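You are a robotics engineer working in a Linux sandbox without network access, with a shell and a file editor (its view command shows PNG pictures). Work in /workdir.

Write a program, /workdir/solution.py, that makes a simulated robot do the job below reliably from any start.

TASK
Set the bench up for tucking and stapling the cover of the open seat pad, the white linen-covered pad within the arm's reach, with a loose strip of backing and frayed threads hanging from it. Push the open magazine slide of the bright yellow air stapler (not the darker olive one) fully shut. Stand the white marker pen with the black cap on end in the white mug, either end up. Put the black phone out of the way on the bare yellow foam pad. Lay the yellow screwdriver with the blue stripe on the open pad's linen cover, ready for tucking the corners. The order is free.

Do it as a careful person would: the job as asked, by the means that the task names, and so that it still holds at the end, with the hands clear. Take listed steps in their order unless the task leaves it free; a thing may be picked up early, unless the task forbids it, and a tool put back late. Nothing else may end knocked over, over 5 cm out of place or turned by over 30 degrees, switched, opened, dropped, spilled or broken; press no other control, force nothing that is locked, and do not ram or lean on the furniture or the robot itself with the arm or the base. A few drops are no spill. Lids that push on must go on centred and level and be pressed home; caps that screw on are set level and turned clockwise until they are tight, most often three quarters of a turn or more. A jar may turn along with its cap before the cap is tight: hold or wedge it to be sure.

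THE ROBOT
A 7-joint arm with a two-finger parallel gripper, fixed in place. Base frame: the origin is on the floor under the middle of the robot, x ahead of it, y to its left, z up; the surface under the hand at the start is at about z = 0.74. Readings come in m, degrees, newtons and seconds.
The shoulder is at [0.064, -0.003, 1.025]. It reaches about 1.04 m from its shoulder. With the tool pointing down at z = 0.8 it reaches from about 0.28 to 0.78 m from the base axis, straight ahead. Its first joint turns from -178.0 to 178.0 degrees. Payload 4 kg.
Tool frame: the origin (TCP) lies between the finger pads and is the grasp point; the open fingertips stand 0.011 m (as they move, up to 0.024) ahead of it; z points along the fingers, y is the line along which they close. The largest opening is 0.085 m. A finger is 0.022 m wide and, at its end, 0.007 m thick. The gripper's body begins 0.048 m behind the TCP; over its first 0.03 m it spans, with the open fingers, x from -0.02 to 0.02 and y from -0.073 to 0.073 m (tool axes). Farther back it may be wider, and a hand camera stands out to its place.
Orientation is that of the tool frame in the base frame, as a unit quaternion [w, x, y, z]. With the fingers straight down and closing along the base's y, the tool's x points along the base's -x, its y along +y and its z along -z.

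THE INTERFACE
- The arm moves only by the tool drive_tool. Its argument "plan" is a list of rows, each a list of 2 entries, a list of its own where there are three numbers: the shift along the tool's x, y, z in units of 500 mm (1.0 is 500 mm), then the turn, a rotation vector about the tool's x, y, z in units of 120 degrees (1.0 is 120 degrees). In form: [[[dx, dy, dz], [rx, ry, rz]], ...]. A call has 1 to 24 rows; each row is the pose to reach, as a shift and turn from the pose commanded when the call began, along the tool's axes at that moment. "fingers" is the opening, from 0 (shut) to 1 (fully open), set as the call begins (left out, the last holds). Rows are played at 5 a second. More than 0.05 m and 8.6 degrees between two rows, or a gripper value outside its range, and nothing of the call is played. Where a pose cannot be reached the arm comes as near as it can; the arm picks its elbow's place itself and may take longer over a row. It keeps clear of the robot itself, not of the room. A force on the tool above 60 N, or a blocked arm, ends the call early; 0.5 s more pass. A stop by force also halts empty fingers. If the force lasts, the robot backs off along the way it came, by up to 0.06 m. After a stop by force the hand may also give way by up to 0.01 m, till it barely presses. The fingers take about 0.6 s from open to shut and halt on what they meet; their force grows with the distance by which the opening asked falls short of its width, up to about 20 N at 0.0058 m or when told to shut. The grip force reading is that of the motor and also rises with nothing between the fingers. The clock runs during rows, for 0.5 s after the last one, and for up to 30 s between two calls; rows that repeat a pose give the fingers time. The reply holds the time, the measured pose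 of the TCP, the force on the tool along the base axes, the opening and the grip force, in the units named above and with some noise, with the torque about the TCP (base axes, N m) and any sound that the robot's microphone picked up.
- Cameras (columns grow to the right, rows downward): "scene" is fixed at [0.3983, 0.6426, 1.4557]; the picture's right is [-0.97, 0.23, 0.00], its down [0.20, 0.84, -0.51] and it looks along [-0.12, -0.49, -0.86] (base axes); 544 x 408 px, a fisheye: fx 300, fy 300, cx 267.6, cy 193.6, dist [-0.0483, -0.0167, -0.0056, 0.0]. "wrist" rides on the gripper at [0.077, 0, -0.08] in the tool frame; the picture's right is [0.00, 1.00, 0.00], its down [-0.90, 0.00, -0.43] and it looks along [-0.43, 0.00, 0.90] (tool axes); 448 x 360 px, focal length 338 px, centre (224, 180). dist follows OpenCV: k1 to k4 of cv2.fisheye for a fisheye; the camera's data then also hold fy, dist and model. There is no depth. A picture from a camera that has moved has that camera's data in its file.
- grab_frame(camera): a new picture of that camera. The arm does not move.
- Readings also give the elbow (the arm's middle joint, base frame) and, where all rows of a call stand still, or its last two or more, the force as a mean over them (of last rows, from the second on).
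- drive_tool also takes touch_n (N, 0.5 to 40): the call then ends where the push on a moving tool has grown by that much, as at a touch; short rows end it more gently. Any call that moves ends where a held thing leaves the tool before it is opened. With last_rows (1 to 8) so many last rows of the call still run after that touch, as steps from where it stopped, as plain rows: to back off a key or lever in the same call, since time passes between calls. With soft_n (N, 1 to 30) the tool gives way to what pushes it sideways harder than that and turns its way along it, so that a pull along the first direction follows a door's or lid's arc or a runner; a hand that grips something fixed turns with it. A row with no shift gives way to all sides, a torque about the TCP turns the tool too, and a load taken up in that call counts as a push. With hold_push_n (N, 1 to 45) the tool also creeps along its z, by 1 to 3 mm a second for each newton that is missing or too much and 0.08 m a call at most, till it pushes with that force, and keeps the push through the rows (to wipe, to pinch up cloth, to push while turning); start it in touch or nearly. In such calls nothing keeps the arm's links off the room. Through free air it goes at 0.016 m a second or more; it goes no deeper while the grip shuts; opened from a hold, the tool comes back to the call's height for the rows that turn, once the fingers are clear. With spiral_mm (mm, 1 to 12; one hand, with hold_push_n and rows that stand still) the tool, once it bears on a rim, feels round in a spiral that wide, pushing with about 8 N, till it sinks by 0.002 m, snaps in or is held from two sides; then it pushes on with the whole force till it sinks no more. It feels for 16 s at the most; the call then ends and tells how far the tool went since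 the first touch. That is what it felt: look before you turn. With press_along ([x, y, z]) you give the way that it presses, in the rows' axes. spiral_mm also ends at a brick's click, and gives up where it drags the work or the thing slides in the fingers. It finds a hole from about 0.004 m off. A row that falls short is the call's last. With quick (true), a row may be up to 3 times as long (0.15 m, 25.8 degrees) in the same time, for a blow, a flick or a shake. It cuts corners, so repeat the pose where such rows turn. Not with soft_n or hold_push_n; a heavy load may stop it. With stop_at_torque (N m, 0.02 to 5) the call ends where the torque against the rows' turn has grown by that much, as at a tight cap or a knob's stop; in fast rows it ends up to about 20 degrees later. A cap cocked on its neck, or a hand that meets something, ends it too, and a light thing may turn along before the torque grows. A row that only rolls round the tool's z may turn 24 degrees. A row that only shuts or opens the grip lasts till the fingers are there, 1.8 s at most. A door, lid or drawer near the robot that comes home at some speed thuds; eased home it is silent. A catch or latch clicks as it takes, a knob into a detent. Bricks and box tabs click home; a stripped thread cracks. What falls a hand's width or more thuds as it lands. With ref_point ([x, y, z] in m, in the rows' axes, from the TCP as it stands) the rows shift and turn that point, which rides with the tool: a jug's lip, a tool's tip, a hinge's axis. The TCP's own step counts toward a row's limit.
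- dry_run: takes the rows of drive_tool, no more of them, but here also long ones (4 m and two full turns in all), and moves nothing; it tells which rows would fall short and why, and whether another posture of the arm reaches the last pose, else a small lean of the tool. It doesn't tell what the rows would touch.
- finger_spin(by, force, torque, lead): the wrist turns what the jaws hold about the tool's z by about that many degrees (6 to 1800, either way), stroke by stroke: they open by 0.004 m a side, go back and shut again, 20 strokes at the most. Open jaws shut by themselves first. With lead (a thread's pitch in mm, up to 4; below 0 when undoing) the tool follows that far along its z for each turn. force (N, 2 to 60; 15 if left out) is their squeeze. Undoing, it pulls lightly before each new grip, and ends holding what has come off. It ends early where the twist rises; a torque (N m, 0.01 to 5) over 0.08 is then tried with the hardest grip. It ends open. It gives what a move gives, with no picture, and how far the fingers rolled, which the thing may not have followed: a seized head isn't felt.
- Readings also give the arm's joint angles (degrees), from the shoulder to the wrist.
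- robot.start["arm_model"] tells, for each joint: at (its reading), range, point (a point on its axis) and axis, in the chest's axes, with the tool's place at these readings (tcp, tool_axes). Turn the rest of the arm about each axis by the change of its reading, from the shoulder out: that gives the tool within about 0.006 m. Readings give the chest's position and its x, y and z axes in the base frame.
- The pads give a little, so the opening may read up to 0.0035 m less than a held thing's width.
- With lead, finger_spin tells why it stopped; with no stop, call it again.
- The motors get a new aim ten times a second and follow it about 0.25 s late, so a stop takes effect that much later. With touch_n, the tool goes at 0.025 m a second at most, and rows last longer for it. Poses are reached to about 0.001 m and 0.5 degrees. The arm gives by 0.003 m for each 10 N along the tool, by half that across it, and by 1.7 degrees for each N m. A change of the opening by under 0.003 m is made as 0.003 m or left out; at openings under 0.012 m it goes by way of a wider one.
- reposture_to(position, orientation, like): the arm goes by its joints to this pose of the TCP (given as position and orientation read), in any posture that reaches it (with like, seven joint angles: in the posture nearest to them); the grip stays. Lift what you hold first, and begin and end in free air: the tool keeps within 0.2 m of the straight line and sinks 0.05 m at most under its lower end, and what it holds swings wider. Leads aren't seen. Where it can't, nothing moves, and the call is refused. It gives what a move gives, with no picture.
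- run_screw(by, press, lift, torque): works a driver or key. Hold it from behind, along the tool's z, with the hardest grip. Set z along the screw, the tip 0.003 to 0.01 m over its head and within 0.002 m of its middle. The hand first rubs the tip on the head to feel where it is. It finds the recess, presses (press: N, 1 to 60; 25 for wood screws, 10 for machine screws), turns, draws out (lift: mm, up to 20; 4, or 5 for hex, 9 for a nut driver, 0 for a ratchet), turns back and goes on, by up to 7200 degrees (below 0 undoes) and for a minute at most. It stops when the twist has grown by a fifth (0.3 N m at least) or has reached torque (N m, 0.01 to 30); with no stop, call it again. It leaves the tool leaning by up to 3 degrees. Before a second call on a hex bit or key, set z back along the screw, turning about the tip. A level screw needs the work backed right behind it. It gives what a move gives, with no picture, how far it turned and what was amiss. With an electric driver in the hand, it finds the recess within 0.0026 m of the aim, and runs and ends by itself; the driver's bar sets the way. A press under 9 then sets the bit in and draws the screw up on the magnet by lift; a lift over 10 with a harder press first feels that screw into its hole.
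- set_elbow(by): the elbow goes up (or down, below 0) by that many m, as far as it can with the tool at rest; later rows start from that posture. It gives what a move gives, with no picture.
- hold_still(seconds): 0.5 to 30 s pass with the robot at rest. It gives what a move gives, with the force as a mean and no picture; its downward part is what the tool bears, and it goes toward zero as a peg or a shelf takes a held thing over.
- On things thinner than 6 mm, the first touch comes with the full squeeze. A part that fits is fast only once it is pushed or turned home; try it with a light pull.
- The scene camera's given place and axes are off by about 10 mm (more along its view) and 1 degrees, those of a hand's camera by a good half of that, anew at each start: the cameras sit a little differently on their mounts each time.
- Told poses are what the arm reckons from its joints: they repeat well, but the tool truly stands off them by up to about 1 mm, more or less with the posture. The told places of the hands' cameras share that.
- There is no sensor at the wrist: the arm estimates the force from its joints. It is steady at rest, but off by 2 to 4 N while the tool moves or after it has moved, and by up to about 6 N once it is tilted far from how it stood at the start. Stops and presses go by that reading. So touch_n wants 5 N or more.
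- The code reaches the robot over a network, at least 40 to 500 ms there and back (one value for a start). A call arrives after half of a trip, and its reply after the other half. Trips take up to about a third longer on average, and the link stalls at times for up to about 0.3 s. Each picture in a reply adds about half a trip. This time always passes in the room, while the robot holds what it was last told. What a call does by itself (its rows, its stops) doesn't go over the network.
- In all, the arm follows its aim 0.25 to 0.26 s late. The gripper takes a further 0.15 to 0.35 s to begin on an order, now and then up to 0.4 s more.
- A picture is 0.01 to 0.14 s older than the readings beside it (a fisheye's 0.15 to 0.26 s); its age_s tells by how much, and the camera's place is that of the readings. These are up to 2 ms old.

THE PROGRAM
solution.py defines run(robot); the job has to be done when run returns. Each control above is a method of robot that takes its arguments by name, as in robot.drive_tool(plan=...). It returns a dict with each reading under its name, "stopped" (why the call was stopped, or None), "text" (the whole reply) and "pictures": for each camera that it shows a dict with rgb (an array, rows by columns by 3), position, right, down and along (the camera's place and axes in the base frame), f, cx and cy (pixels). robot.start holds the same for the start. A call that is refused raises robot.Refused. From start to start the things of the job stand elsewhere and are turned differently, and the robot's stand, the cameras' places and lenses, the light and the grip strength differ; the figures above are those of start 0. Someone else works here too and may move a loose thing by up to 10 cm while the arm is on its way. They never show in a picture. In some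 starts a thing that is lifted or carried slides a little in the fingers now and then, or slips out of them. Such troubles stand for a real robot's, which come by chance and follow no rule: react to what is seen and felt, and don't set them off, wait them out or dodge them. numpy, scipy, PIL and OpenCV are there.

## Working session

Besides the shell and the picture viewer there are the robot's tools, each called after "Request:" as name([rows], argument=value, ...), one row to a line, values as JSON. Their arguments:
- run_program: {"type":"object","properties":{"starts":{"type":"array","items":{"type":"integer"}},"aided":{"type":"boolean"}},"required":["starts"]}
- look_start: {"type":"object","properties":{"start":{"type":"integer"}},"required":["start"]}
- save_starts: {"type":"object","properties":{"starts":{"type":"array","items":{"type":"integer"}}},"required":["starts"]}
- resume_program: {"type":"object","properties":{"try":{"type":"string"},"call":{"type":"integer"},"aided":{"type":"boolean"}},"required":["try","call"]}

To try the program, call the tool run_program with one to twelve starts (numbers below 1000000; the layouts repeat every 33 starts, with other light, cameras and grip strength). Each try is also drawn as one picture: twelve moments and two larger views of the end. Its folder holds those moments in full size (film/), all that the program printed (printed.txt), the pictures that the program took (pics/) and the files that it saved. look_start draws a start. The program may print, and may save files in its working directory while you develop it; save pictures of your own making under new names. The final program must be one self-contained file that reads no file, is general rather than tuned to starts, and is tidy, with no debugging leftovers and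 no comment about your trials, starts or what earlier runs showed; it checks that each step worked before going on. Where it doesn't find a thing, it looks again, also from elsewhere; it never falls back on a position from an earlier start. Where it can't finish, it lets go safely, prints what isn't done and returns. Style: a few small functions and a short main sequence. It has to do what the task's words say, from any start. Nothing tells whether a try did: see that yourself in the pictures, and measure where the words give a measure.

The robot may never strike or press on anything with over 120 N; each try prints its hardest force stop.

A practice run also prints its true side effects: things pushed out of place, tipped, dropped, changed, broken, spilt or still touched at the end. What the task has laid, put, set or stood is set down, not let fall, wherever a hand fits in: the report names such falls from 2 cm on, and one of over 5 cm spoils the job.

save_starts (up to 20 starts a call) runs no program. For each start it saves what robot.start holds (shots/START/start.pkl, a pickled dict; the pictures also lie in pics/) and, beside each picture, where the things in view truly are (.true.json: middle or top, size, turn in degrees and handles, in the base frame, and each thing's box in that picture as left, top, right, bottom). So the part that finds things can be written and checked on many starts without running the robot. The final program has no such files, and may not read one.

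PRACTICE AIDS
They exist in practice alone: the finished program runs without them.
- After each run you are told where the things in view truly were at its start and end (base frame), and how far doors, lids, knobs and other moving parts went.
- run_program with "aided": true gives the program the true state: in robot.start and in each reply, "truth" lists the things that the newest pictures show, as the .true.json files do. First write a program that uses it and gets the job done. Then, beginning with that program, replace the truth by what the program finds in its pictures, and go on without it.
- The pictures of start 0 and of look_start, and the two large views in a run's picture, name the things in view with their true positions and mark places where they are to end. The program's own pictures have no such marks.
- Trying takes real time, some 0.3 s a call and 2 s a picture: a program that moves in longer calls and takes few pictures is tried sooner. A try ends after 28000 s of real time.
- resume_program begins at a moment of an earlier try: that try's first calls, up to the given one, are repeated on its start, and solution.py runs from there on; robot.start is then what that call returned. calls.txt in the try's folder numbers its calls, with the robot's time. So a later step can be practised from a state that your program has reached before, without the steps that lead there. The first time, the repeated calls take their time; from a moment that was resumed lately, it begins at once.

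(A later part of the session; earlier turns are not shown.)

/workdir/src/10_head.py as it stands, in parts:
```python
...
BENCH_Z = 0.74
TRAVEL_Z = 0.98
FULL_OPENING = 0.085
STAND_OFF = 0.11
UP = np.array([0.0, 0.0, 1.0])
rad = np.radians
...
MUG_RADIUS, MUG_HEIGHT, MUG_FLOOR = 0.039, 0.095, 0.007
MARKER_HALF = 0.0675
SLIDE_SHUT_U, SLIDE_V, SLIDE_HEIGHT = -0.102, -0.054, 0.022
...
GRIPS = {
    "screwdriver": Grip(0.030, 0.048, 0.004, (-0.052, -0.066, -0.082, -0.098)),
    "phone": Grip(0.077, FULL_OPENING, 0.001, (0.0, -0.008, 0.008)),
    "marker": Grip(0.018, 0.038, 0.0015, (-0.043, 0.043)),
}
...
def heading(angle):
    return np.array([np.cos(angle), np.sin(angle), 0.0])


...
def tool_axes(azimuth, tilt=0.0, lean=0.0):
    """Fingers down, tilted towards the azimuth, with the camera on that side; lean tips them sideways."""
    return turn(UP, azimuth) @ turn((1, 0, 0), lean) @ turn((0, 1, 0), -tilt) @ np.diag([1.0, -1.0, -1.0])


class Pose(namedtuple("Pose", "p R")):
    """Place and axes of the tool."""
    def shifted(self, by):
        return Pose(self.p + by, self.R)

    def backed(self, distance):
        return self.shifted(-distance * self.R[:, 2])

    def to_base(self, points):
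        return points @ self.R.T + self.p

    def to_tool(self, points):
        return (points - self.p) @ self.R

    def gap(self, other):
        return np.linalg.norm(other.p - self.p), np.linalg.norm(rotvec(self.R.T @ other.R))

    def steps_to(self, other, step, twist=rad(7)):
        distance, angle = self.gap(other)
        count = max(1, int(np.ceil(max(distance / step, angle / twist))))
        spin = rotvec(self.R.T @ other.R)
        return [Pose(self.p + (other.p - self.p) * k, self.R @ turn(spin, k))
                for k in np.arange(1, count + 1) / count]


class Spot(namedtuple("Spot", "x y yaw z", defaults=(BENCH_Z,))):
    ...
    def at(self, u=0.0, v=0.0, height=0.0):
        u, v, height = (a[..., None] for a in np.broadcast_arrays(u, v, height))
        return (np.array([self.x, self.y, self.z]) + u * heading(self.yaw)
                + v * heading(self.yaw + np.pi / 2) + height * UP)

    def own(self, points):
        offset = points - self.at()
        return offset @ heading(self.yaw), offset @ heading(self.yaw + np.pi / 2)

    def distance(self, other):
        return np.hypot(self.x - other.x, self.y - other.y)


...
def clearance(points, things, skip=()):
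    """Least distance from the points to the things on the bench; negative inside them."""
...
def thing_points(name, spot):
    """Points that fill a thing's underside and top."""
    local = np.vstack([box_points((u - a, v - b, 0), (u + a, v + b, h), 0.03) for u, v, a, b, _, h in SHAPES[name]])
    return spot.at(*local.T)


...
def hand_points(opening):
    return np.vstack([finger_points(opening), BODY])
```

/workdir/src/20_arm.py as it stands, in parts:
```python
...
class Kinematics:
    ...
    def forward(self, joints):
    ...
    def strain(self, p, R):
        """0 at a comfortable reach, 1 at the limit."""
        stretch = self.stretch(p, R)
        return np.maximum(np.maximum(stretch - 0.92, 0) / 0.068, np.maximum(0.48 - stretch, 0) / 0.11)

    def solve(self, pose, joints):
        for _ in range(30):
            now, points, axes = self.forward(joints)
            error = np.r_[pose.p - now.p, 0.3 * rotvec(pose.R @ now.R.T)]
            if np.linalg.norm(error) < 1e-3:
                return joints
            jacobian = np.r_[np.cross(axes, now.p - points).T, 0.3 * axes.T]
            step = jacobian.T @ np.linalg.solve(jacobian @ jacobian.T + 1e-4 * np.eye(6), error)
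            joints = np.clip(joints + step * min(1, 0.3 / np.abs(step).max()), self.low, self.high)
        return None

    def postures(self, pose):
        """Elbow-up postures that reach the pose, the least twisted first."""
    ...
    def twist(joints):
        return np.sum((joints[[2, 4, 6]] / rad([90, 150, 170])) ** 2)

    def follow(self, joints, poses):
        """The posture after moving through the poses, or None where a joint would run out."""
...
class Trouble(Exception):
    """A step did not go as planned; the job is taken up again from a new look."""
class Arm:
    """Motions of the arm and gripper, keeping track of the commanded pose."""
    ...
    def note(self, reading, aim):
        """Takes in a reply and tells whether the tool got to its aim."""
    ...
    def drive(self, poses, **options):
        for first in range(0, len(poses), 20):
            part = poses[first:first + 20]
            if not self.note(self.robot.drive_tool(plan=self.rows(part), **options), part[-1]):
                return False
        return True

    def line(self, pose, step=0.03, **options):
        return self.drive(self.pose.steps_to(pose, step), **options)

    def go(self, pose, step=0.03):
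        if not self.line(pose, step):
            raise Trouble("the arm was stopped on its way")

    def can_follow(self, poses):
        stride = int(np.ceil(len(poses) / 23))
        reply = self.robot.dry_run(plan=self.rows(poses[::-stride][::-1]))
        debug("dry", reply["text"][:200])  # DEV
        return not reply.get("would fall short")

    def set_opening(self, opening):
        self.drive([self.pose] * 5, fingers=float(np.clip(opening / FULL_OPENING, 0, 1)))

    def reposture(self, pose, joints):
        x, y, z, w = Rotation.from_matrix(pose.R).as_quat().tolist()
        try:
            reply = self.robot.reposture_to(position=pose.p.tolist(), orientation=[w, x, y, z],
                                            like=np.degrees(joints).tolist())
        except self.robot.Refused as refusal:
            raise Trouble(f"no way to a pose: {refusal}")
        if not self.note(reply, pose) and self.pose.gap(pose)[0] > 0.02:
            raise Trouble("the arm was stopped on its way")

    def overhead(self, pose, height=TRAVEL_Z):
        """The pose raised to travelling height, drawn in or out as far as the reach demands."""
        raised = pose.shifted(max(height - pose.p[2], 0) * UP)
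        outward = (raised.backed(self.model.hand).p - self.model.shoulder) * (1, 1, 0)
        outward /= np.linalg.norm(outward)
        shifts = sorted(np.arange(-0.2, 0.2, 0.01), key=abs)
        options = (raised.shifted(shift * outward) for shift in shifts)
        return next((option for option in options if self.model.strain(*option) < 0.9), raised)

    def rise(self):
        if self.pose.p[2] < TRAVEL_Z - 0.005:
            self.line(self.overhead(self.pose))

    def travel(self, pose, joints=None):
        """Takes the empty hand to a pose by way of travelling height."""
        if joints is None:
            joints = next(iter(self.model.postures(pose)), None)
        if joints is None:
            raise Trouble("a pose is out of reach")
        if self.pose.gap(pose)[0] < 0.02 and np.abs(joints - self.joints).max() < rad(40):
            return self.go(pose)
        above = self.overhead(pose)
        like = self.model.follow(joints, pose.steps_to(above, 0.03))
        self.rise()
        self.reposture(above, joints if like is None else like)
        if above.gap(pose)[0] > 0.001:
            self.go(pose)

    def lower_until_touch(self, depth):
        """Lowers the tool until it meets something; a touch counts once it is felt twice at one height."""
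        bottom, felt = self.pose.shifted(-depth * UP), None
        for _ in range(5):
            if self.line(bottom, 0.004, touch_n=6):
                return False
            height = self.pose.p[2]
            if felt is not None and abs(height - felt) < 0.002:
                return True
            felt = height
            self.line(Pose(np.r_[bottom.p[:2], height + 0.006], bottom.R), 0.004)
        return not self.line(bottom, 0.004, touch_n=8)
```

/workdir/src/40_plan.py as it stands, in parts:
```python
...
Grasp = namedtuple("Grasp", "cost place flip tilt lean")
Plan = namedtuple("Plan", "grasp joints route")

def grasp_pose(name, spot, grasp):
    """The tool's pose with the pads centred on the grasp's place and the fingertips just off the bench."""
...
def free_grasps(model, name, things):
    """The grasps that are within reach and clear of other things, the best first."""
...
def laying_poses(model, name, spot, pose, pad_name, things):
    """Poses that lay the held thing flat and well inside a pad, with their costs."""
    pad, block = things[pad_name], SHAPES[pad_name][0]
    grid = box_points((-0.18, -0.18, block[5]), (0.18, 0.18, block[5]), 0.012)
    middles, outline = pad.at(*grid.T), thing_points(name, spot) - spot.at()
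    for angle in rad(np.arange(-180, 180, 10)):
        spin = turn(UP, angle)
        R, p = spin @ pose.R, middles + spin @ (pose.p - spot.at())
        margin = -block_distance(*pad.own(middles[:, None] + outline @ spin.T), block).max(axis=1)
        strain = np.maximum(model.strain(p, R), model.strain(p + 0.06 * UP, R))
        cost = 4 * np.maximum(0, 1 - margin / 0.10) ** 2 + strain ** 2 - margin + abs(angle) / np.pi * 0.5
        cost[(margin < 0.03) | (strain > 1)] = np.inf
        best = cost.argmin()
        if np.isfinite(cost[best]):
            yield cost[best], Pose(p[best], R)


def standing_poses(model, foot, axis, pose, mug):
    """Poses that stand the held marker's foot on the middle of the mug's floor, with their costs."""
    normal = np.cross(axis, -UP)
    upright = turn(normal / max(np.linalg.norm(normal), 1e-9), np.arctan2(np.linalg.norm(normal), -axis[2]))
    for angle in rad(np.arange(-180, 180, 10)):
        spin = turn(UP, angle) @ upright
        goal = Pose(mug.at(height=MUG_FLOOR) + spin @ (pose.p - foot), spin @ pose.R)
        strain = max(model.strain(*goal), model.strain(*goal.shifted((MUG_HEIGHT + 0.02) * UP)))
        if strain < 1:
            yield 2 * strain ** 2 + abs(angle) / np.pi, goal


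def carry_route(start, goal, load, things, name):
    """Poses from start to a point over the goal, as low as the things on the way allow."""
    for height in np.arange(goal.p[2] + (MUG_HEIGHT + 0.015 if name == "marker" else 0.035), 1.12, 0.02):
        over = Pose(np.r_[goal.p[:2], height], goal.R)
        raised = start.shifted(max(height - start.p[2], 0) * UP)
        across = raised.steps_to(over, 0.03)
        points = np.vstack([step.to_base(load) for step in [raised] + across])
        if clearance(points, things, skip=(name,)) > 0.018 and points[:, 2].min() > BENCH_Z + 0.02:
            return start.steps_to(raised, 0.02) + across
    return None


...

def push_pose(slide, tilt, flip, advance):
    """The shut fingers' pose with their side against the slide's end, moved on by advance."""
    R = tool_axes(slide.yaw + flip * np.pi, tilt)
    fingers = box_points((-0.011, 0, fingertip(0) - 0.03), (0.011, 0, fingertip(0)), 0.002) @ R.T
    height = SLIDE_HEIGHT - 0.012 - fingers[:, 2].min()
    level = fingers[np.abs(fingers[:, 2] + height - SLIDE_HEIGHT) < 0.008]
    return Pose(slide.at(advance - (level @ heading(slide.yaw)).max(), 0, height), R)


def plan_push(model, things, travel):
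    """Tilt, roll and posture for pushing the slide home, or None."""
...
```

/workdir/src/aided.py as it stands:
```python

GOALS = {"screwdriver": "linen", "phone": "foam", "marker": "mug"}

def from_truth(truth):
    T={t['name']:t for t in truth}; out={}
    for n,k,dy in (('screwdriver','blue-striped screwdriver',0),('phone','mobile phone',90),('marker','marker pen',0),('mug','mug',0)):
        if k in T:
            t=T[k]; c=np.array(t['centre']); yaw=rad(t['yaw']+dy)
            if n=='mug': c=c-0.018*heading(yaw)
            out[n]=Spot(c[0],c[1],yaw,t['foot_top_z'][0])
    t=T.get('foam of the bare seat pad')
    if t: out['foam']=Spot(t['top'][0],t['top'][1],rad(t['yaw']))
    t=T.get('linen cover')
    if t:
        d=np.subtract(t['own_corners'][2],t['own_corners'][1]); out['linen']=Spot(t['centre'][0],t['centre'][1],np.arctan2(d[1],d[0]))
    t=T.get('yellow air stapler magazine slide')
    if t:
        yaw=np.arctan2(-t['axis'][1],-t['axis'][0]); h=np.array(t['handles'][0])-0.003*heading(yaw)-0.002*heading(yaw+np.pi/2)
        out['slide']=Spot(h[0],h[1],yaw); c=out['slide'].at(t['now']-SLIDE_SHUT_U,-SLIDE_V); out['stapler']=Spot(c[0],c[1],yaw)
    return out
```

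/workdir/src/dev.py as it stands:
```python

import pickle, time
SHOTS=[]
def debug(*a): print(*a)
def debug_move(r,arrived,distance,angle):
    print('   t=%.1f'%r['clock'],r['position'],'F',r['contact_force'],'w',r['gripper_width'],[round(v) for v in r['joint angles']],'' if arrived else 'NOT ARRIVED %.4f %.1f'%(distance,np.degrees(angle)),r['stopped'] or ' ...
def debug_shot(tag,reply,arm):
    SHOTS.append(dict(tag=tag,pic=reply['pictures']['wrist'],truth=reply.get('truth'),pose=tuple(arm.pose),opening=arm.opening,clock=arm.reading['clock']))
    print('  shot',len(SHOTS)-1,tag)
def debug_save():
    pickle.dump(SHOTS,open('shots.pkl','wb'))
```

```bash
cd /workdir; python3 - <<'E'
s=open('src/40_plan.py').read()
a=s.index('def carry_route'); b=s.index('def push_pose')
s=s[:a]+'''def over_goal(name, goal):
    return goal.shifted((MUG_HEIGHT + 0.015 if name == "marker" else 0.035) * UP)


def deliveries(model, name, spot, pose, grasp, things, joints):
    """Poses that put the thing held at pose in its place, as (cost, pose, posture over it), the best first."""
    if name == "marker":
        end = -np.sign(grasp.place)
        goals = standing_poses(model, spot.at(end * MARKER_HALF, 0, 0.009), end * heading(spot.yaw), pose,
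                               things["mug"])
    else:
        goals = laying_poses(model, name, spot, pose, GOALS[name], things)
    hand, found = hand_points(GRIPS[name].opening), []
    skip = (name,) if name == "marker" else (name, GOALS[name])
    for cost, goal in sorted(goals, key=lambda option: option[0]):
        if found and cost > min(option[0] for option in found):
            break
        points = np.vstack([goal.backed(d).to_base(hand) for d in (0, 0.04, 0.08)])
        if clearance(points, things, skip) > 0.003 and points[:, 2].min() > BENCH_Z + 0.015:
            over = over_goal(name, goal)
            for end in model.postures(over):
                if model.follow(end, over.steps_to(goal, 0.04)) is not None:
                    found.append((cost + 0.5 * model.twist(end) + 0.15 * np.abs(end - joints).sum(), goal, end))
    return sorted(found, key=lambda option: option[0])


def plan_move(model, name, things):
    """The best grasp from which the thing can be brought to its goal, or None."""
    best, best_cost = None, np.inf
    for grasp in free_grasps(model, name, things)[:40]:
        if grasp.cost >= best_cost - 0.7:
            break
        pose = grasp_pose(name, things[name], grasp)
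        ready = pose.backed(STAND_OFF)
        for joints in model.postures(ready):
            down = model.follow(joints, ready.steps_to(pose, 0.03) + [pose.shifted(0.04 * UP)])
            options = [] if down is None else deliveries(model, name, things[name], pose, grasp, things, down)
            if options and grasp.cost + 0.5 * model.twist(down) + options[0][0] < best_cost:
                best, best_cost = Plan(grasp, joints), grasp.cost + 0.5 * model.twist(down) + options[0][0]
                goal = options[0]  # DEV
    debug("plan", name, best and [np.round(best.grasp[:3], 3), np.degrees(best.grasp[3:]).round(), np.degrees(best.joints).round(), goal[1].p.round(3), np.degrees(goal[2]).round()], round(best_cost, 2))  # DEV
    return best


def carry_route(model, start, joints, end, end_joints, load, things):
    """Poses along the joints' shortest way between two poses, as low as the things on the way allow."""
    for height in np.arange(start.p[2], 1.15, 0.02):
        first, last = model.raised(start, height), model.raised(end, height)
        a = model.follow(joints, start.steps_to(first, 0.03))
        b = model.follow(end_joints, end.steps_to(last, 0.03))
        if a is None or b is None:
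            continue
        errors = [pose.p - model.forward(q)[0].p for pose, q in ((first, a), (last, b))]
        across = []
        for k in np.linspace(0, 1, int(np.abs(b - a).sum() / rad(8)) + 3)[1:-1]:
            p, R = model.forward(a + (b - a) * k)[0]
            p = p + errors[0] * (1 - k) + errors[1] * k
            across.append(Pose(np.r_[p[:2], first.p[2] * (1 - k) + last.p[2] * k], R))
        points = np.vstack([step.to_base(load) for step in across])
        if clearance(points, things) > 0.012 and points[:, 2].min() > BENCH_Z + 0.025:
            corners = [start, first] + across + [last, end]
            return [step for a, b in zip(corners, corners[1:]) for step in a.steps_to(b, 0.03)]
    return None


'''+s[b:]
s=s.replace('"grasp joints route"','"grasp joints"').replace('+ abs(angle) / np.pi * 0.5','').replace('2 * strain ** 2 + abs(angle) / np.pi, goal','2 * strain ** 2, goal')
open('src/40_plan.py','w').write(s)
s=open('src/20_arm.py').read()
a=s.index('    def overhead'); b=s.index('    def rise')
s=s[:a]+s[b:]
s=s.replace('''    def solve(self''','''    def raised(self, pose, height=TRAVEL_Z):
        """The pose brought up to a height, drawn in or out as far as the reach demands."""
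        if height <= pose.p[2]:
            return pose
        raised = pose.shifted((height - pose.p[2]) * UP)
        outward = (raised.backed(self.hand).p - self.shoulder) * (1, 1, 0)
        outward /= np.linalg.norm(outward)
        options = (raised.shifted(shift * outward) for shift in sorted(np.arange(-0.2, 0.2, 0.01), key=abs))
        return next((option for option in options if self.strain(*option) < 0.9), raised)

    def solve(self''').replace('self.overhead(','self.model.raised(')
s=s.replace('''    def lower_until_touch''','''    def carry(self, pose, joints, load, things):
        """Takes the hand and its load to a pose, low over the bench where the arm can."""
        route = carry_route(self.model, self.pose, self.joints, pose, joints, load, things)
        if not (route and self.can_follow(route)):
            debug("CARRY BY REPOSTURE", bool(route))  # DEV
            self.travel(pose, joints, TRAVEL_Z + 0.05)
        elif not self.drive(route):
            raise Trouble("the arm was stopped on its way")

    def lower_until_touch''')
s=s.replace('''    def rise(self):
        if self.pose.p[2] < TRAVEL_Z - 0.005:
            self.line(self.model.raised(self.pose))

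    def travel(self, pose, joints=None):
        """Takes the empty hand to a pose by way of travelling height."""''','''    def rise(self, height=TRAVEL_Z):
        if self.pose.p[2] < height - 0.005:
            self.line(self.model.raised(self.pose, height))

    def travel(self, pose, joints=None, height=TRAVEL_Z):
        """Takes the hand to a pose by way of travelling height."""''').replace('above = self.model.raised(pose)','above = self.model.raised(pose, height)').replace('        self.rise()\n        self.reposture','        self.rise(height)\n        self.reposture')
open('src/20_arm.py','w').write(s)
E
cat > src/aided_jobs.py <<'E'

def look_pose(target, azimuth, slant, distance):
    R = tool_axes(azimuth, slant + rad(25.5))
    along = R @ np.array([-0.43, 0, 0.903])
    return Pose(target - distance * along - R @ np.array([0.077, 0, -0.08]), R)

class Bench:
    def __init__(s, robot):
        s.robot=robot; s.arm=Arm(robot); s.things=from_truth(robot.start['truth']); s.model=s.arm.model
        debug_shot('start',robot.start,s.arm)
    def look(s,tag):
        r=s.robot.grab_frame(camera='wrist'); debug_shot(tag,r,s.arm); new=from_truth(r['truth'])
        for n,p in new.items():
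            o=s.things.get(n)
            if o and o.distance(p)>0.004 and n not in ('slide',) and not tag.startswith('held'): print('MOVED',n,np.round(o,3),np.round(p,3),'tcp',s.arm.pose.p.round(3),tag)
        if not tag.startswith('held'): s.things.update(new)
        else:
            t=[t for t in r['truth'] if t['name'] in ('marker pen','mobile phone','blue-striped screwdriver') and t['foot_top_z'][0]>0.75]
            for k in t: print('   HELD',k['name'],s.arm.pose.to_tool(np.array(k['centre'])).round(3),k['yaw'],k['tilt'])
            if 'mug' in new:
                if new['mug'].distance(s.things['mug'])>0.004: print('MOVED mug',tag)
                s.things['mug']=new['mug']
    def survey(s):
        for az in rad([-75,-40,-5,30,65,100]):
            p=s.model.shoulder*(1,1,0)+0.50*heading(az)+1.25*UP
            try: s.arm.travel(Pose(p,tool_axes(az,rad(45)))); s.look('survey')
            except Trouble as e: print('TROUBLE',e)
    def calib(s):
        t=s.things['phone'].at(); az=np.arctan2(t[1],t[0]-0.06)
        for da,sl,d in ((-80,-20,0.27),(-25,10,0.36),(25,-15,0.33),(80,-20,0.27)):
            try: s.arm.travel(look_pose(t,az+rad(da),rad(sl),d)); s.look('calib')
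            except Trouble as e: print('TROUBLE',e)
    def view(s,name,tag,d=0.33,h=0):
        t=s.things[name].at(height=h); az=np.arctan2(t[1],t[0]-0.06)
        for sl in (0,10,-10,20,-20,30):
            p=look_pose(t,az,rad(sl),d)
            if s.model.strain(*p)<0.6 and s.model.postures(p): s.arm.travel(p); s.look(tag); return
    def push(s):
        a=s.arm; s.view('stapler','view stapler',0.42)
        tilt,flip,q=plan_push(s.model,s.things,0.08); sl=s.things['slide']
        a.set_opening(0)
        a.travel(push_pose(sl,tilt,flip,-0.02).shifted(0.1*UP),q); s.look('ready slide'); sl=s.things['slide']
        a.go(push_pose(sl,tilt,flip,-0.02),0.02)
        travel=SLIDE_SHUT_U-s.things['stapler'].own(sl.at())[0]
        a.line(push_pose(sl,tilt,flip,travel-0.002),0.005,touch_n=12)
        for k in range(5):
            if a.reading.get('heard'): break
            a.line(push_pose(sl,tilt,flip,travel+0.002*k),0.005)
        a.go(a.pose.shifted(-0.015*heading(sl.yaw))); a.go(a.pose.shifted(0.1*UP)); s.look('after slide'); a.set_opening(FULL_OPENING)
        s.view('stapler','view stapler shut',0.42)
    def move(s,name):
        a=s.arm; g=GRIPS[name]
        s.view(name,'view '+name)
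        if name=='marker': s.view('mug','view mug',0.36,0.05)
        for k in range(3):
            plan=plan_move(s.model,name,s.things); spot=s.things[name]
            a.travel(grasp_pose(name,spot,plan.grasp).backed(STAND_OFF),plan.joints); a.set_opening(g.opening); s.look('ready '+name)
            if spot.distance(s.things[name])<0.005: break
        spot=s.things[name]; pose=grasp_pose(name,spot,plan.grasp)
        a.go(pose.backed(0.025)); s.look('near '+name)
        print('down',a.line(pose,0.005,touch_n=8))
        a.set_opening(0); print('GRIP',a.opening); s.look('held grip '+name)
        a.go(pose.shifted(0.04*UP),0.01); s.look('held lifted '+name)
        cost,goal,q=deliveries(s.model,name,spot,pose,plan.grasp,s.things,a.joints)[0]
        load=np.vstack([hand_points(g.width),pose.to_tool(thing_points(name,spot))])
        others={k:v for k,v in s.things.items() if k!=name}
        a.carry(over_goal(name,goal),q,load,others); s.look('held over '+name)
        if name=='marker': a.go(goal.shifted(0.05*UP),0.015); s.look('held in '+name)
        a.go(goal.shifted(0.015*UP),0.01)
        print('touch',a.lower_until_touch(0.025),'dz %.4f'%(a.pose.p[2]-goal.p[2])); s.look('held down '+name)
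        a.set_opening(g.opening+0.01)
        a.go(a.pose.backed(0.03),0.01); a.go(a.pose.backed(0.08)); s.look('after '+name)
        a.set_opening(FULL_OPENING)
        s.view(name if name!='marker' else 'mug','placed '+name,0.36,0.05*(name=='marker'))

def run(robot):
    b=Bench(robot)
    try:
        b.survey(); b.calib(); b.push()
        for n in GOALS:
            try: b.move(n)
            except Trouble as e: print('TROUBLE',n,e); b.arm.set_opening(FULL_OPENING)
    finally: debug_save()
E
cat src/10_head.py src/20_arm.py src/40_plan.py src/aided.py src/dev.py > dev/lib.py; cat dev/lib.py src/aided_jobs.py > solution.py
python3 dev/planall.py 2>&1 | sed 's/array//g; s/  */ /g' > viz/plan.txt; head -12 viz/plan.txt; grep -B4 None viz/plan.txt | grep -E '==|None'; grep marker viz/plan.txt | cut -c12-150
```

```text
== 0
push (np.float64(0.0), 0, ([ 51., 14., 0., 129., 0., 37., -6.]))
plan screwdriver [([ 1.372, -0.066, 0. ]), ([0., 0.]), ([ 61., 56., -0., 47., 0., 77., -106.]), ([0.036, 0.652, 0.826]), ([ 92., 56., -0., 49., 0., 74., -37.])] 1.81
plan phone [([1., 0., 0.]), ([40., 0.]), ([ 49., 48., 0., 87., 42., 66., -133.]), ([0.724, 0.573, 0.815]), ([41., 66., -0., 44., -0., 30., 1.])] 2.05
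plan marker [([ 0.2 , -0.043, 0. ]), ([30., 0.]), ([ 25., 35., -0., 104., 48., 38., -103.]), ([0.78 , 0.081, 0.865]), ([24., 44., 0., 86., 85., 44., 63.])] 1.29
9.1s
== 1
push (np.float64(0.0), 0, ([-10., 23., 0., 114., 0., 43., 10.]))
plan screwdriver [([ 0.798, -0.052, 1. ]), ([10., 0.]), ([ 13., 49., -0., 63., 5., 59., -29.]), ([0.52 , 0.517, 0.828]), ([45., 58., -0., 48., -8., 69., 55.])] 1.21
plan phone [([1., 0., 1.]), ([40., 0.]), ([ -0., 40., 0., 109., -119., -47., 46.]), ([ 0.975, -0.07 , 0.815]), ([-4., 76., -0., 22., 1., 42., -1.])] 4.51
plan marker [([2.794, 0.043, 1. ]), ([0., 7.]), ([-37., 62., -0., 36., -0., 76., -90.]), ([ 0.657, -0.339, 0.858]), ([-56., 69., 0., 63., -88., 92., -48.])] 3.67
8.7s
 [([ 0.2 , -0.043, 0. ]), ([30., 0.]), ([ 25., 35., -0., 104., 48., 38., -103.]), ([0.78 , 0.081, 0.865]), ([24., 44., 0., 86., 85., 44., 6
 [([2.794, 0.043, 1. ]), ([0., 7.]), ([-37., 62., -0., 36., -0., 76., -90.]), ([ 0.657, -0.339, 0.858]), ([-56., 69., 0., 63., -88., 92., -
 [([0.2 , 0.043, 1. ]), ([30., 0.]), ([-68., 38., 0., 98., -43., 47., 110.]), ([ 0.621, -0.535, 0.865]), ([-28., 49., -0., 75., 80., 43., 7
 [([ 0.267, -0.043, 0. ]), ([40., 0.]), ([ 38., 32., 0., 128., -87., -34., 33.]), ([0.724, 0.181, 0.867]), ([ 4., 34., -0., 96., -78., 25.,
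 [([ 0.2 , -0.043, 0. ]), ([30., 0.]), ([-25., 39., -0., 96., 45., 36., -90.]), ([ 0.648, -0.5 , 0.865]), ([-57., 50., -0., 72., -77., 48.,
 [([ 0.342, -0.043, 0. ]), ([30., 0.]), ([ -25., 23., 0., 130., -107., -25., 61.]), ([ 0.533, -0.278, 0.865]), ([-58., 31., 0., 114., -87.,
 [([0.2 , 0.043, 1. ]), ([30., 0.]), ([-74., 46., -0., 80., -38., 51., 96.]), ([ 0.627, -0.546, 0.865]), ([-28., 51., -0., 69., 76., 46., 7
 [([0.2 , 0.043, 1. ]), ([30., 0.]), ([ 12., 44., -0., 85., 40., 48., -97.]), ([0.813, 0.028, 0.865]), ([-15., 48., 0., 77., -79., 47., -69
 [([0.2 , 0.043, 1. ]), ([30., 0.]), ([ -47., 60., 0., 49., 29., 82., -114.]), ([ 0.124, -0.542, 0.865]), ([-60., 58., 0., 53., 48., 106., 
 [([ 0.2 , -0.043, 0. ]), ([30., 0.]), ([-78., 48., -0., 76., -36., 59., 105.]), ([ 0.568, -0.413, 0.865]), ([-63., 52., 0., 68., -63., 77.
 [([0.229, 0.043, 1. ]), ([40., 0.]), ([ 2., 32., 0., 127., 76., -30., -33.]), ([0.615, 0.103, 0.867]), ([ 34., 31., 0., 101., 65., 54., 62
 [([ 0.2 , -0.043, 0. ]), ([30., 0.]), ([-26., 44., -0., 85., -40., 41., 84.]), ([0.778, 0.18 , 0.865]), ([33., 49., -0., 75., 75., 53., 69
 [([ 0.2 , -0.043, 0. ]), ([30., 0.]), ([ -25., 36., -0., 103., 48., 37., -101.]), ([ 0.583, -0.337, 0.865]), ([-58., 42., 0., 90., -72., 6
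 [([ 0.274, -0.043, 0. ]), ([30., 0.]), ([-55., 24., 0., 128., 95., -15., -69.]), ([ 0.589, -0.263, 0.865]), ([-53., 38., 0., 99., -76., 61
 [([0.2 , 0.043, 1. ]), ([30., 0.]), ([-23., 37., 0., 101., -32., 60., 134.]), ([ 0.647, -0.131, 0.865]), ([14., 41., 0., 92., 71., 65., 53
 [([ 0.2 , -0.043, 0. ]), ([30., 0.]), ([-62., 53., -0., 66., 19., 35., -34.]), ([ 0.503, -0.746, 0.865]), ([-73., 61., -0., 47., -65., 46.
 [([0.43 , 0.043, 1. ]), ([40., 0.]), ([ 29., 31., 0., 131., -77., -32., 29.]), ([0.638, 0.18 , 0.867]), ([ -4., 34., 0., 94., -65., 53., -
 [([ 0.2 , -0.043, 0. ]), ([30., 0.]), ([-40., 32., -0., 112., -35., 9., 44.]), ([ 0.594, -0.519, 0.865]), ([-31., 42., 0., 89., 97., 33., 
 [([ 0.254, -0.043, 0. ]), ([40., 0.]), ([ 12., 32., -0., 128., -50., -24., 25.]), ([0.737, 0.128, 0.867]), ([ -4., 37., -0., 89., -69., 38
 [([ 0.513, -0.043, 0. ]), ([30., 0.]), ([-48., 22., 0., 132., 102., -22., -59.]), ([ 0.531, -0.306, 0.865]), ([ -6., 33., 0., 108., 81., 5
 [([ 0.2 , -0.043, 0. ]), ([30., 0.]), ([ -3., 29., -0., 118., 53., 7., -62.]), ([ 0.894, -0.063, 0.865]), ([-14., 51., -0., 71., -84., 26.
 [([0.2 , 0.043, 1. ]), ([30., 0.]), ([-69., 51., 0., 69., -33., 67., 110.]), ([ 0.581, -0.345, 0.865]), ([-59., 50., 0., 72., -62., 78., -
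 [([ 0.2 , -0.043, 0. ]), ([30., 0.]), ([-51., 41., 0., 92., -40., 50., 108.]), ([ 0.617, -0.364, 0.865]), ([-10., 47., 0., 78., 69., 66., 
 [([0.2 , 0.043, 1. ]), ([30., 0.]), ([-69., 55., 0., 60., -32., 71., 107.]), ([ 0.664, -0.478, 0.865]), ([-19., 60., 0., 49., 64., 69., 79
 [([ 0.2 , -0.043, 0. ]), ([30., 0.]), ([ 41., 44., -0., 85., 39., 52., -105.]), ([0.61 , 0.113, 0.865]), ([40., 44., 0., 85., 61., 78., 52
 [([ 0.2 , -0.043, 0. ]), ([30., 0.]), ([ 23., 33., -0., 109., 45., 14., -62.]), ([0.762, 0.064, 0.865]), ([24., 44., 0., 86., 81., 50., 62
 [([0.2 , 0.043, 1. ]), ([30., 0.]), ([-84., 34., -0., 105., -48., 20., 74.]), ([ 0.109, -0.725, 0.865]), ([-69., 44., 0., 86., 85., 44., 6
 [([0.2 , 0.043, 1. ]), ([30., 0.]), ([-21., 46., -0., 79., -32., 33., 59.]), ([0.807, 0.068, 0.865]), ([25., 53., 0., 65., 70., 60., 73.])
 [([0.2 , 0.043, 1. ]), ([30., 0.]), ([ -11., 27., 0., 121., -120., -31., 65.]), ([ 0.533, -0.137, 0.865]), ([-48., 27., 0., 123., -86., 57
 [([0.2 , 0.043, 1. ]), ([30., 0.]), ([-22., 31., -0., 113., 22., 6., -26.]), ([ 0.642, -0.427, 0.865]), ([-21., 41., 0., 91., 93., 39., 59
 [([0.2 , 0.043, 1. ]), ([30., 0.]), ([-51., 57., 0., 56., -22., 88., 136.]), ([ 0.603, -0.289, 0.865]), ([-2., 50., 0., 72., 61., 80., 59.
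 [([0.2 , 0.043, 1. ]), ([30., 0.]), ([-28., 31., 0., 114., -51., 38., 115.]), ([0.656, 0.179, 0.865]), ([ -8., 39., 0., 96., -78., 58., -5
 [([ 1.018, -0.043, 0. ]), ([10., 0.]), ([ 2., 48., -0., 65., 9., 62., -60.]), ([0.745, 0.067, 0.86 ]), ([-21., 67., 0., 56., -78., 90., -5
```

Request:
run_program(starts=[1], aided=true)

```text
start 1: the program ran to its end; ended at 176 s after 114 calls; force stops 0; side effects: none; picture: runs/007_start1/film.png
truly, at the start (base frame, m): yellow air stapler magazine slide middle [0.538, -0.068, 0.762], slid to 0.08 (shut 0.0, open 0.11); mobile phone middle [0.518, -0.27, 0.745], turned 5.0 degrees; foam of the bare seat pad top [1.08, -0.15, 0.796], turned -94.0 degrees; marker pen middle [0.62, -0.478, 0.749], turned 53.0 degrees; mug middle [0.688, -0.336, 0.787], turned -28.0 degrees; blue-striped screwdriver middle [0.675, 0.137, 0.755], turned 167.0 degrees; linen cover middle [0.617, 0.499, 0.778], its own corners [[0.29, 0.614, 0.743], [0.478, 0.223, 0.751], [0.898, 0.367, 0.742], [0.767, 0.77, 0.742]], 83% lying open; yellow air stapler hose coupler middle [0.519, 0.01, 0.762], turned -90.0 degrees; yellow air stapler trigger middle [0.673, -0.03, 0.762], turned to -0.0 degrees (shut 0.0, open 14.0); yellow air stapler middle [0.645, -0.008, 0.762], turned -90.0 degrees
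truly, at the end (base frame, m): yellow air stapler magazine slide middle [0.618, -0.068, 0.762], slid to -0.0 (shut 0.0, open 0.11); mobile phone middle [0.518, -0.27, 0.745], turned 5.0 degrees; foam of the bare seat pad top [1.08, -0.15, 0.796], turned -94.0 degrees; marker pen middle [0.673, -0.328, 0.814], turned 44.0 degrees; mug middle [0.688, -0.336, 0.787], turned -28.0 degrees; blue-striped screwdriver middle [0.526, 0.467, 0.812], turned -83.0 degrees; linen cover middle [0.617, 0.499, 0.778], its own corners [[0.288, 0.615, 0.747], [0.478, 0.223, 0.75], [0.898, 0.367, 0.742], [0.767, 0.77, 0.742]], 83% lying open; loose thread middle [0.767, -0.126, 0.741]; yellow air stapler trigger middle [0.673, -0.03, 0.762], turned to -0.0 degrees (shut 0.0, open 14.0); yellow air stapler middle [0.645, -0.009, 0.762], turned -90.0 degrees; yellow air stapler hose coupler middle [0.519, 0.01, 0.762], turned -90.0 degrees
truly, parts that move: yellow air stapler magazine slide slides from 0 (shut) to 110 (open) mm: 80 at the start, -0 to 80 on the way, -0 at the end; yellow air stapler trigger turns from 0 (shut) to 14 (open) degrees: -0 at the start, -0 to -0 on the way, -0 at the end; olive air stapler magazine slide slides from 0 (shut) to 110 (open) mm: 0 at the start, 0 to 0 on the way, 0 at the end
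ue-striped screwdriver [-0.655  0.631 -0.122] -83.0 1
   t=147.3 [0.6442, -0.4422, 0.8084] F [0.0, -2.3, 0.4] w 0.0205 [-37, 67, 0, 36, 0, 70, -90]   
  shot 29 held lifted marker
   HELD marker pen [ 0.044 -0.001  0.018] 53.0 1
   HELD blue-striped screwdriver [-0.655  0.636 -0.082] -83.0 1
dry every row is in reach
   t=152.3 [0.6359, -0.2863, 0.9592] F [1.1, -2.7, 3.6] w 0.0205 [-56, 63, -24, 44, -30, 88, -79]   
   t=155.6 [0.6562, -0.3383, 0.967] F [0.6, -4.5, 2.7] w 0.0205 [-73, 76, -40, 63, -55, 70, -55]   
  shot 30 held over marker
   HELD marker pen [0.043 0.001 0.019] 93.0 90
   HELD blue-striped screwdriver [0.155 0.729 0.368] -83.0 1
   t=157.0 [0.6568, -0.3384, 0.9077] F [2.5, -5.8, 3.4] w 0.0198 [-73, 82, -40, 60, -53, 70, -51]   
  shot 31 held in marker
   HELD marker pen [ 0.044 -0.001  0.02 ] 91.0 90
   HELD blue-striped screwdriver [0.095 0.729 0.368] -83.0 1
   t=158.5 [0.657, -0.3379, 0.8721] F [1.1, -5.2, 3.8] w 0.0198 [-72, 86, -39, 58, -53, 70, -49]   
   t=160.6 [0.6564, -0.3393, 0.8579] F [2.8, -5.6, 2.3] w 0.0198 [-72, 87, -39, 56, -53, 71, -49] NOT ARRIVED 0.0104 0.2 stopped in row 7: the force on the tool changed by as much as was asked; the commanded pose now lies on the row's line, as far along as the tool got 
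   t=161.7 [0.6572, -0.3378, 0.8635] F [3.0, -5.5, 2.0] w 0.0198 [-72, 86, -39, 57, -53, 71, -49]   
   t=163.1 [0.6567, -0.3384, 0.8582] F [3.1, -5.8, 5.2] w 0.0198 [-71, 87, -39, 57, -53, 71, -49] NOT ARRIVED 0.0107 0.1 stopped in row 4: the force on the tool changed by as much as was asked; the commanded pose now lies on the row's line, as far along as the tool got 
touch True dz 0.0007
  shot 32 held down marker
   HELD blue-striped screwdriver [0.046 0.729 0.367] -83.0 1
   t=165.2 [0.6567, -0.3383, 0.8582] F [3.1, -5.8, 4.4] w 0.048 [-71, 87, -39, 57, -53, 71, -49]   
   t=166.5 [0.6328, -0.356, 0.8579] F [2.5, -5.0, 1.7] w 0.048 [-74, 87, -38, 56, -52, 74, -50]   
   t=167.9 [0.5675, -0.4025, 0.8577] F [2.8, -4.9, 4.3] w 0.048 [-79, 87, -35, 52, -49, 82, -52]   
  shot 33 after marker
MOVED marker [ 0.62  -0.478  0.925  0.74 ] [ 0.673 -0.328  0.768  0.747] tcp [ 0.568 -0.403  0.858] after marker
   t=170.1 [0.5679, -0.4024, 0.858] F [2.8, -4.9, 4.5] w 0.0848 [-79, 87, -35, 52, -49, 82, -52]   
   t=171.7 [0.5682, -0.4025, 0.9796] F [0.4, -6.5, 1.0] w 0.0848 [-81, 74, -37, 59, -52, 81, -58]   
   t=175.6 [0.6411, -0.3105, 1.0445] F [0.0, -1.9, 1.1] w 0.0848 [-29, 31, -1, 70, 0, 54, 0]   
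  shot 34 placed marker
```

```bash
cd /workdir; grep -n -A22 'plan phone' runs/007_start1/printed.txt | cut -c1-220; grep -E 'TROUBLE|touch|GRIP|down|click' runs/007_start1/printed.txt | cut -c1-150; cat > dev/shots.py <<'E'
import sys,pickle,cv2,numpy as np
def show(run,idx,out='/workdir/viz/a.png',cols=4,scale=0.8):
    S=pickle.load(open(f'/workdir/runs/{run}/shots.pkl','rb')); ims=[]
    for i in (idx or range(len(S))):
        im=cv2.resize(S[i]['pic']['rgb'][:,:,::-1],None,fx=scale,fy=scale,interpolation=cv2.INTER_AREA)
        cv2.putText(im,'%d %s'%(i,S[i]['tag']),(3,14),0,0.45,(0,0,255),1); ims.append(im)
    while len(ims)%cols: ims.append(np.zeros_like(ims[0]))
    cv2.imwrite(out,np.vstack([np.hstack(ims[i:i+cols]) for i in range(0,len(ims),cols)]))
if __name__=='__main__': show(sys.argv[1],[int(a) for a in sys.argv[4:]],cols=int(sys.argv[2]),scale=float(sys.argv[3]))
E
python3 dev/shots.py 007_start1 6 0.6
```

```text
85:plan phone [array([1., 0., 1.]), array([40.,  0.]), array([  -0.,   40.,    0.,  109., -119.,  -47.,   46.]), array([ 0.975, -0.07 ,  0.815]), array([-4., 76., -0., 22.,  1., 42., -1.])] 4.51
86-   t=121.6 [0.4877, -0.2519, 0.9803] F [0.3, -1.4, 1.4] w 0.0851 [-29, 14, 3, 110, -2, 31, 2]   
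87-TROUBLE phone no way to a pose: it found no way there; nothing moved
88-   t=123.2 [0.4878, -0.2521, 0.98] F [0.3, -1.3, 1.3] w 0.0851 [-29, 14, 3, 110, -2, 31, 2]   
89-   t=125.9 [0.5938, -0.4557, 0.9801] F [-0.6, -1.3, 1.5] w 0.0851 [-40, 40, 2, 67, -1, 48, 1]   
90-   t=126.8 [0.593, -0.4551, 0.9644] F [-1.1, -2.1, 2.2] w 0.0851 [-40, 40, 2, 69, -1, 46, 1]   
91-  shot 24 view marker
92-   t=127.7 [0.5928, -0.4549, 0.9794] F [0.8, -1.3, 3.2] w 0.0851 [-40, 39, 2, 67, -1, 48, 1]   
93-   t=129.8 [0.6405, -0.3122, 1.0443] F [-0.7, -0.6, 1.9] w 0.0851 [-29, 31, -1, 70, 1, 53, 0]   
94-  shot 25 view mug
95-plan marker [array([2.794, 0.043, 1.   ]), array([0., 7.]), array([-37.,  62.,  -0.,  36.,  -0.,  76., -90.]), array([ 0.657, -0.339,  0.858]), array([-56.,  69.,   0.,  63., -88.,  92., -48.])] 3.67
96-   t=136.7 [0.6257, -0.4284, 0.9797] F [0.7, -1.3, -0.5] w 0.0851 [-37, 59, 1, 24, -1, 90, -90]   
97-   t=138.0 [0.6335, -0.434, 0.8782] F [-0.3, -0.4, 3.3] w 0.0851 [-37, 61, 1, 36, -1, 75, -89]   
98-   t=140.2 [0.6333, -0.4338, 0.8768] F [-0.1, -1.4, 3.2] w 0.0384 [-37, 61, 1, 36, -1, 75, -89]   
99-  shot 26 ready marker
100-   t=141.6 [0.6415, -0.4401, 0.7928] F [0.9, -1.5, 1.2] w 0.0381 [-37, 68, -1, 38, 1, 67, -90]   
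101-  shot 27 near marker
102-   t=143.5 [0.6436, -0.4419, 0.7682] F [0.4, -0.9, 2.4] w 0.0384 [-37, 70, 0, 38, 0, 65, -90]   
103-down True
104-   t=145.7 [0.6445, -0.4421, 0.768] F [0.6, -1.4, 1.9] w 0.0205 [-37, 70, 0, 38, 0, 65, -90]   
105-GRIP 0.0205
106-  shot 28 held grip marker
107-   HELD blue-striped screwdriver [-0.655  0.631 -0.122] -83.0 1
TROUBLE no way to a pose: it found no way there; nothing moved
   t=60.0 [0.5285, -0.0618, 0.775] F [-3.5, -1.3, 1.4] w 0.0 [-6, 42, 2, 100, -2, 38, 9]   click
down True
GRIP 0.0294
touch True dz 0.0034
  shot 20 held down screwdriver
TROUBLE phone no way to a pose: it found no way there; nothing moved
down True
GRIP 0.0205
touch True dz 0.0007
  shot 32 held down marker
```

View /workdir/viz/a.png

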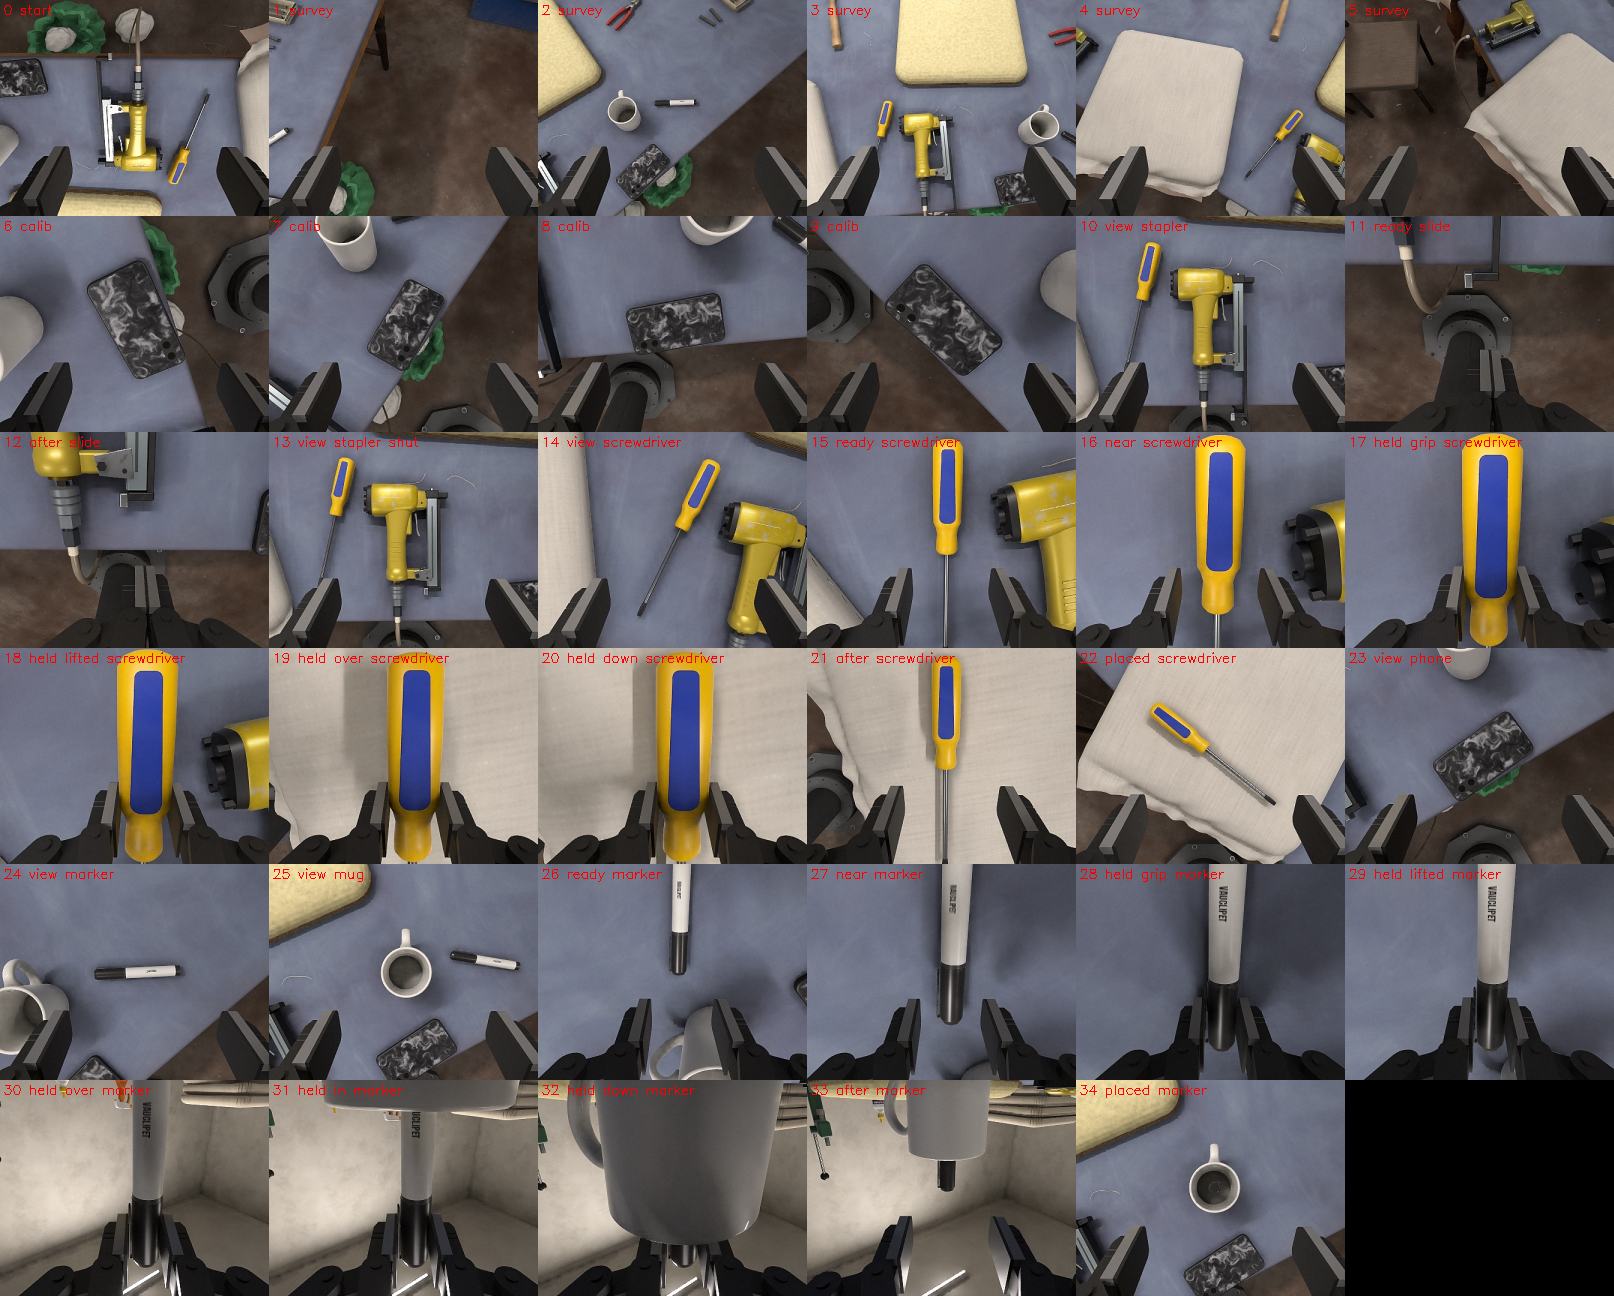

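```bash
cd /workdir; python3 - <<'E'
s=open('src/20_arm.py').read()
a=s.index('    def reposture'); b=s.index('    def rise')
s=s[:a]+'''    def reposture(self, pose, joints, splits=3):
        """Goes to a pose by the joints; a way that the robot refuses is tried in halves."""
        x, y, z, w = Rotation.from_matrix(pose.R).as_quat().tolist()
        try:
            reply = self.robot.reposture_to(position=pose.p.tolist(), orientation=[w, x, y, z],
                                            like=np.degrees(joints).tolist())
        except self.robot.Refused as refusal:
            debug("REFUSED", splits, pose.p.round(3), np.degrees(joints).round(), refusal)  # DEV
            if not splits:
                raise Trouble(f"no way to a pose ({refusal})")
            halfway = (self.joints + joints) / 2
            middle = self.model.forward(halfway)[0]
            raised = self.model.raised(middle, min(self.pose.p[2], pose.p[2]))
            like = self.model.follow(halfway, middle.steps_to(raised, 0.03))
            self.reposture(raised, halfway if like is None else like, splits - 1)
            return self.reposture(pose, joints, splits - 1)
        if not self.note(reply, pose) and self.pose.gap(pose)[0] > 0.02:
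            raise Trouble("the arm was stopped on its way")

'''+s[b:]
open('src/20_arm.py','w').write(s)
s=open('src/aided_jobs.py').read()
s=s.replace('[-75,-40,-5,30,65,100]','[-70,-39,-8,23,54,85]').replace("and t['foot_top_z'][0]>0.75]","and tag.split()[-1] in t['name']]")
open('src/aided_jobs.py','w').write(s)
s=open('src/dev.py').read()
s=s.replace("r['stopped'] or ''","(r['stopped'] or '')[:70]")
open('src/dev.py','w').write(s)
E
cat src/10_head.py src/20_arm.py src/40_plan.py src/aided.py src/dev.py > dev/lib.py; cat dev/lib.py src/aided_jobs.py > solution.py
```

```text
(no output)
```

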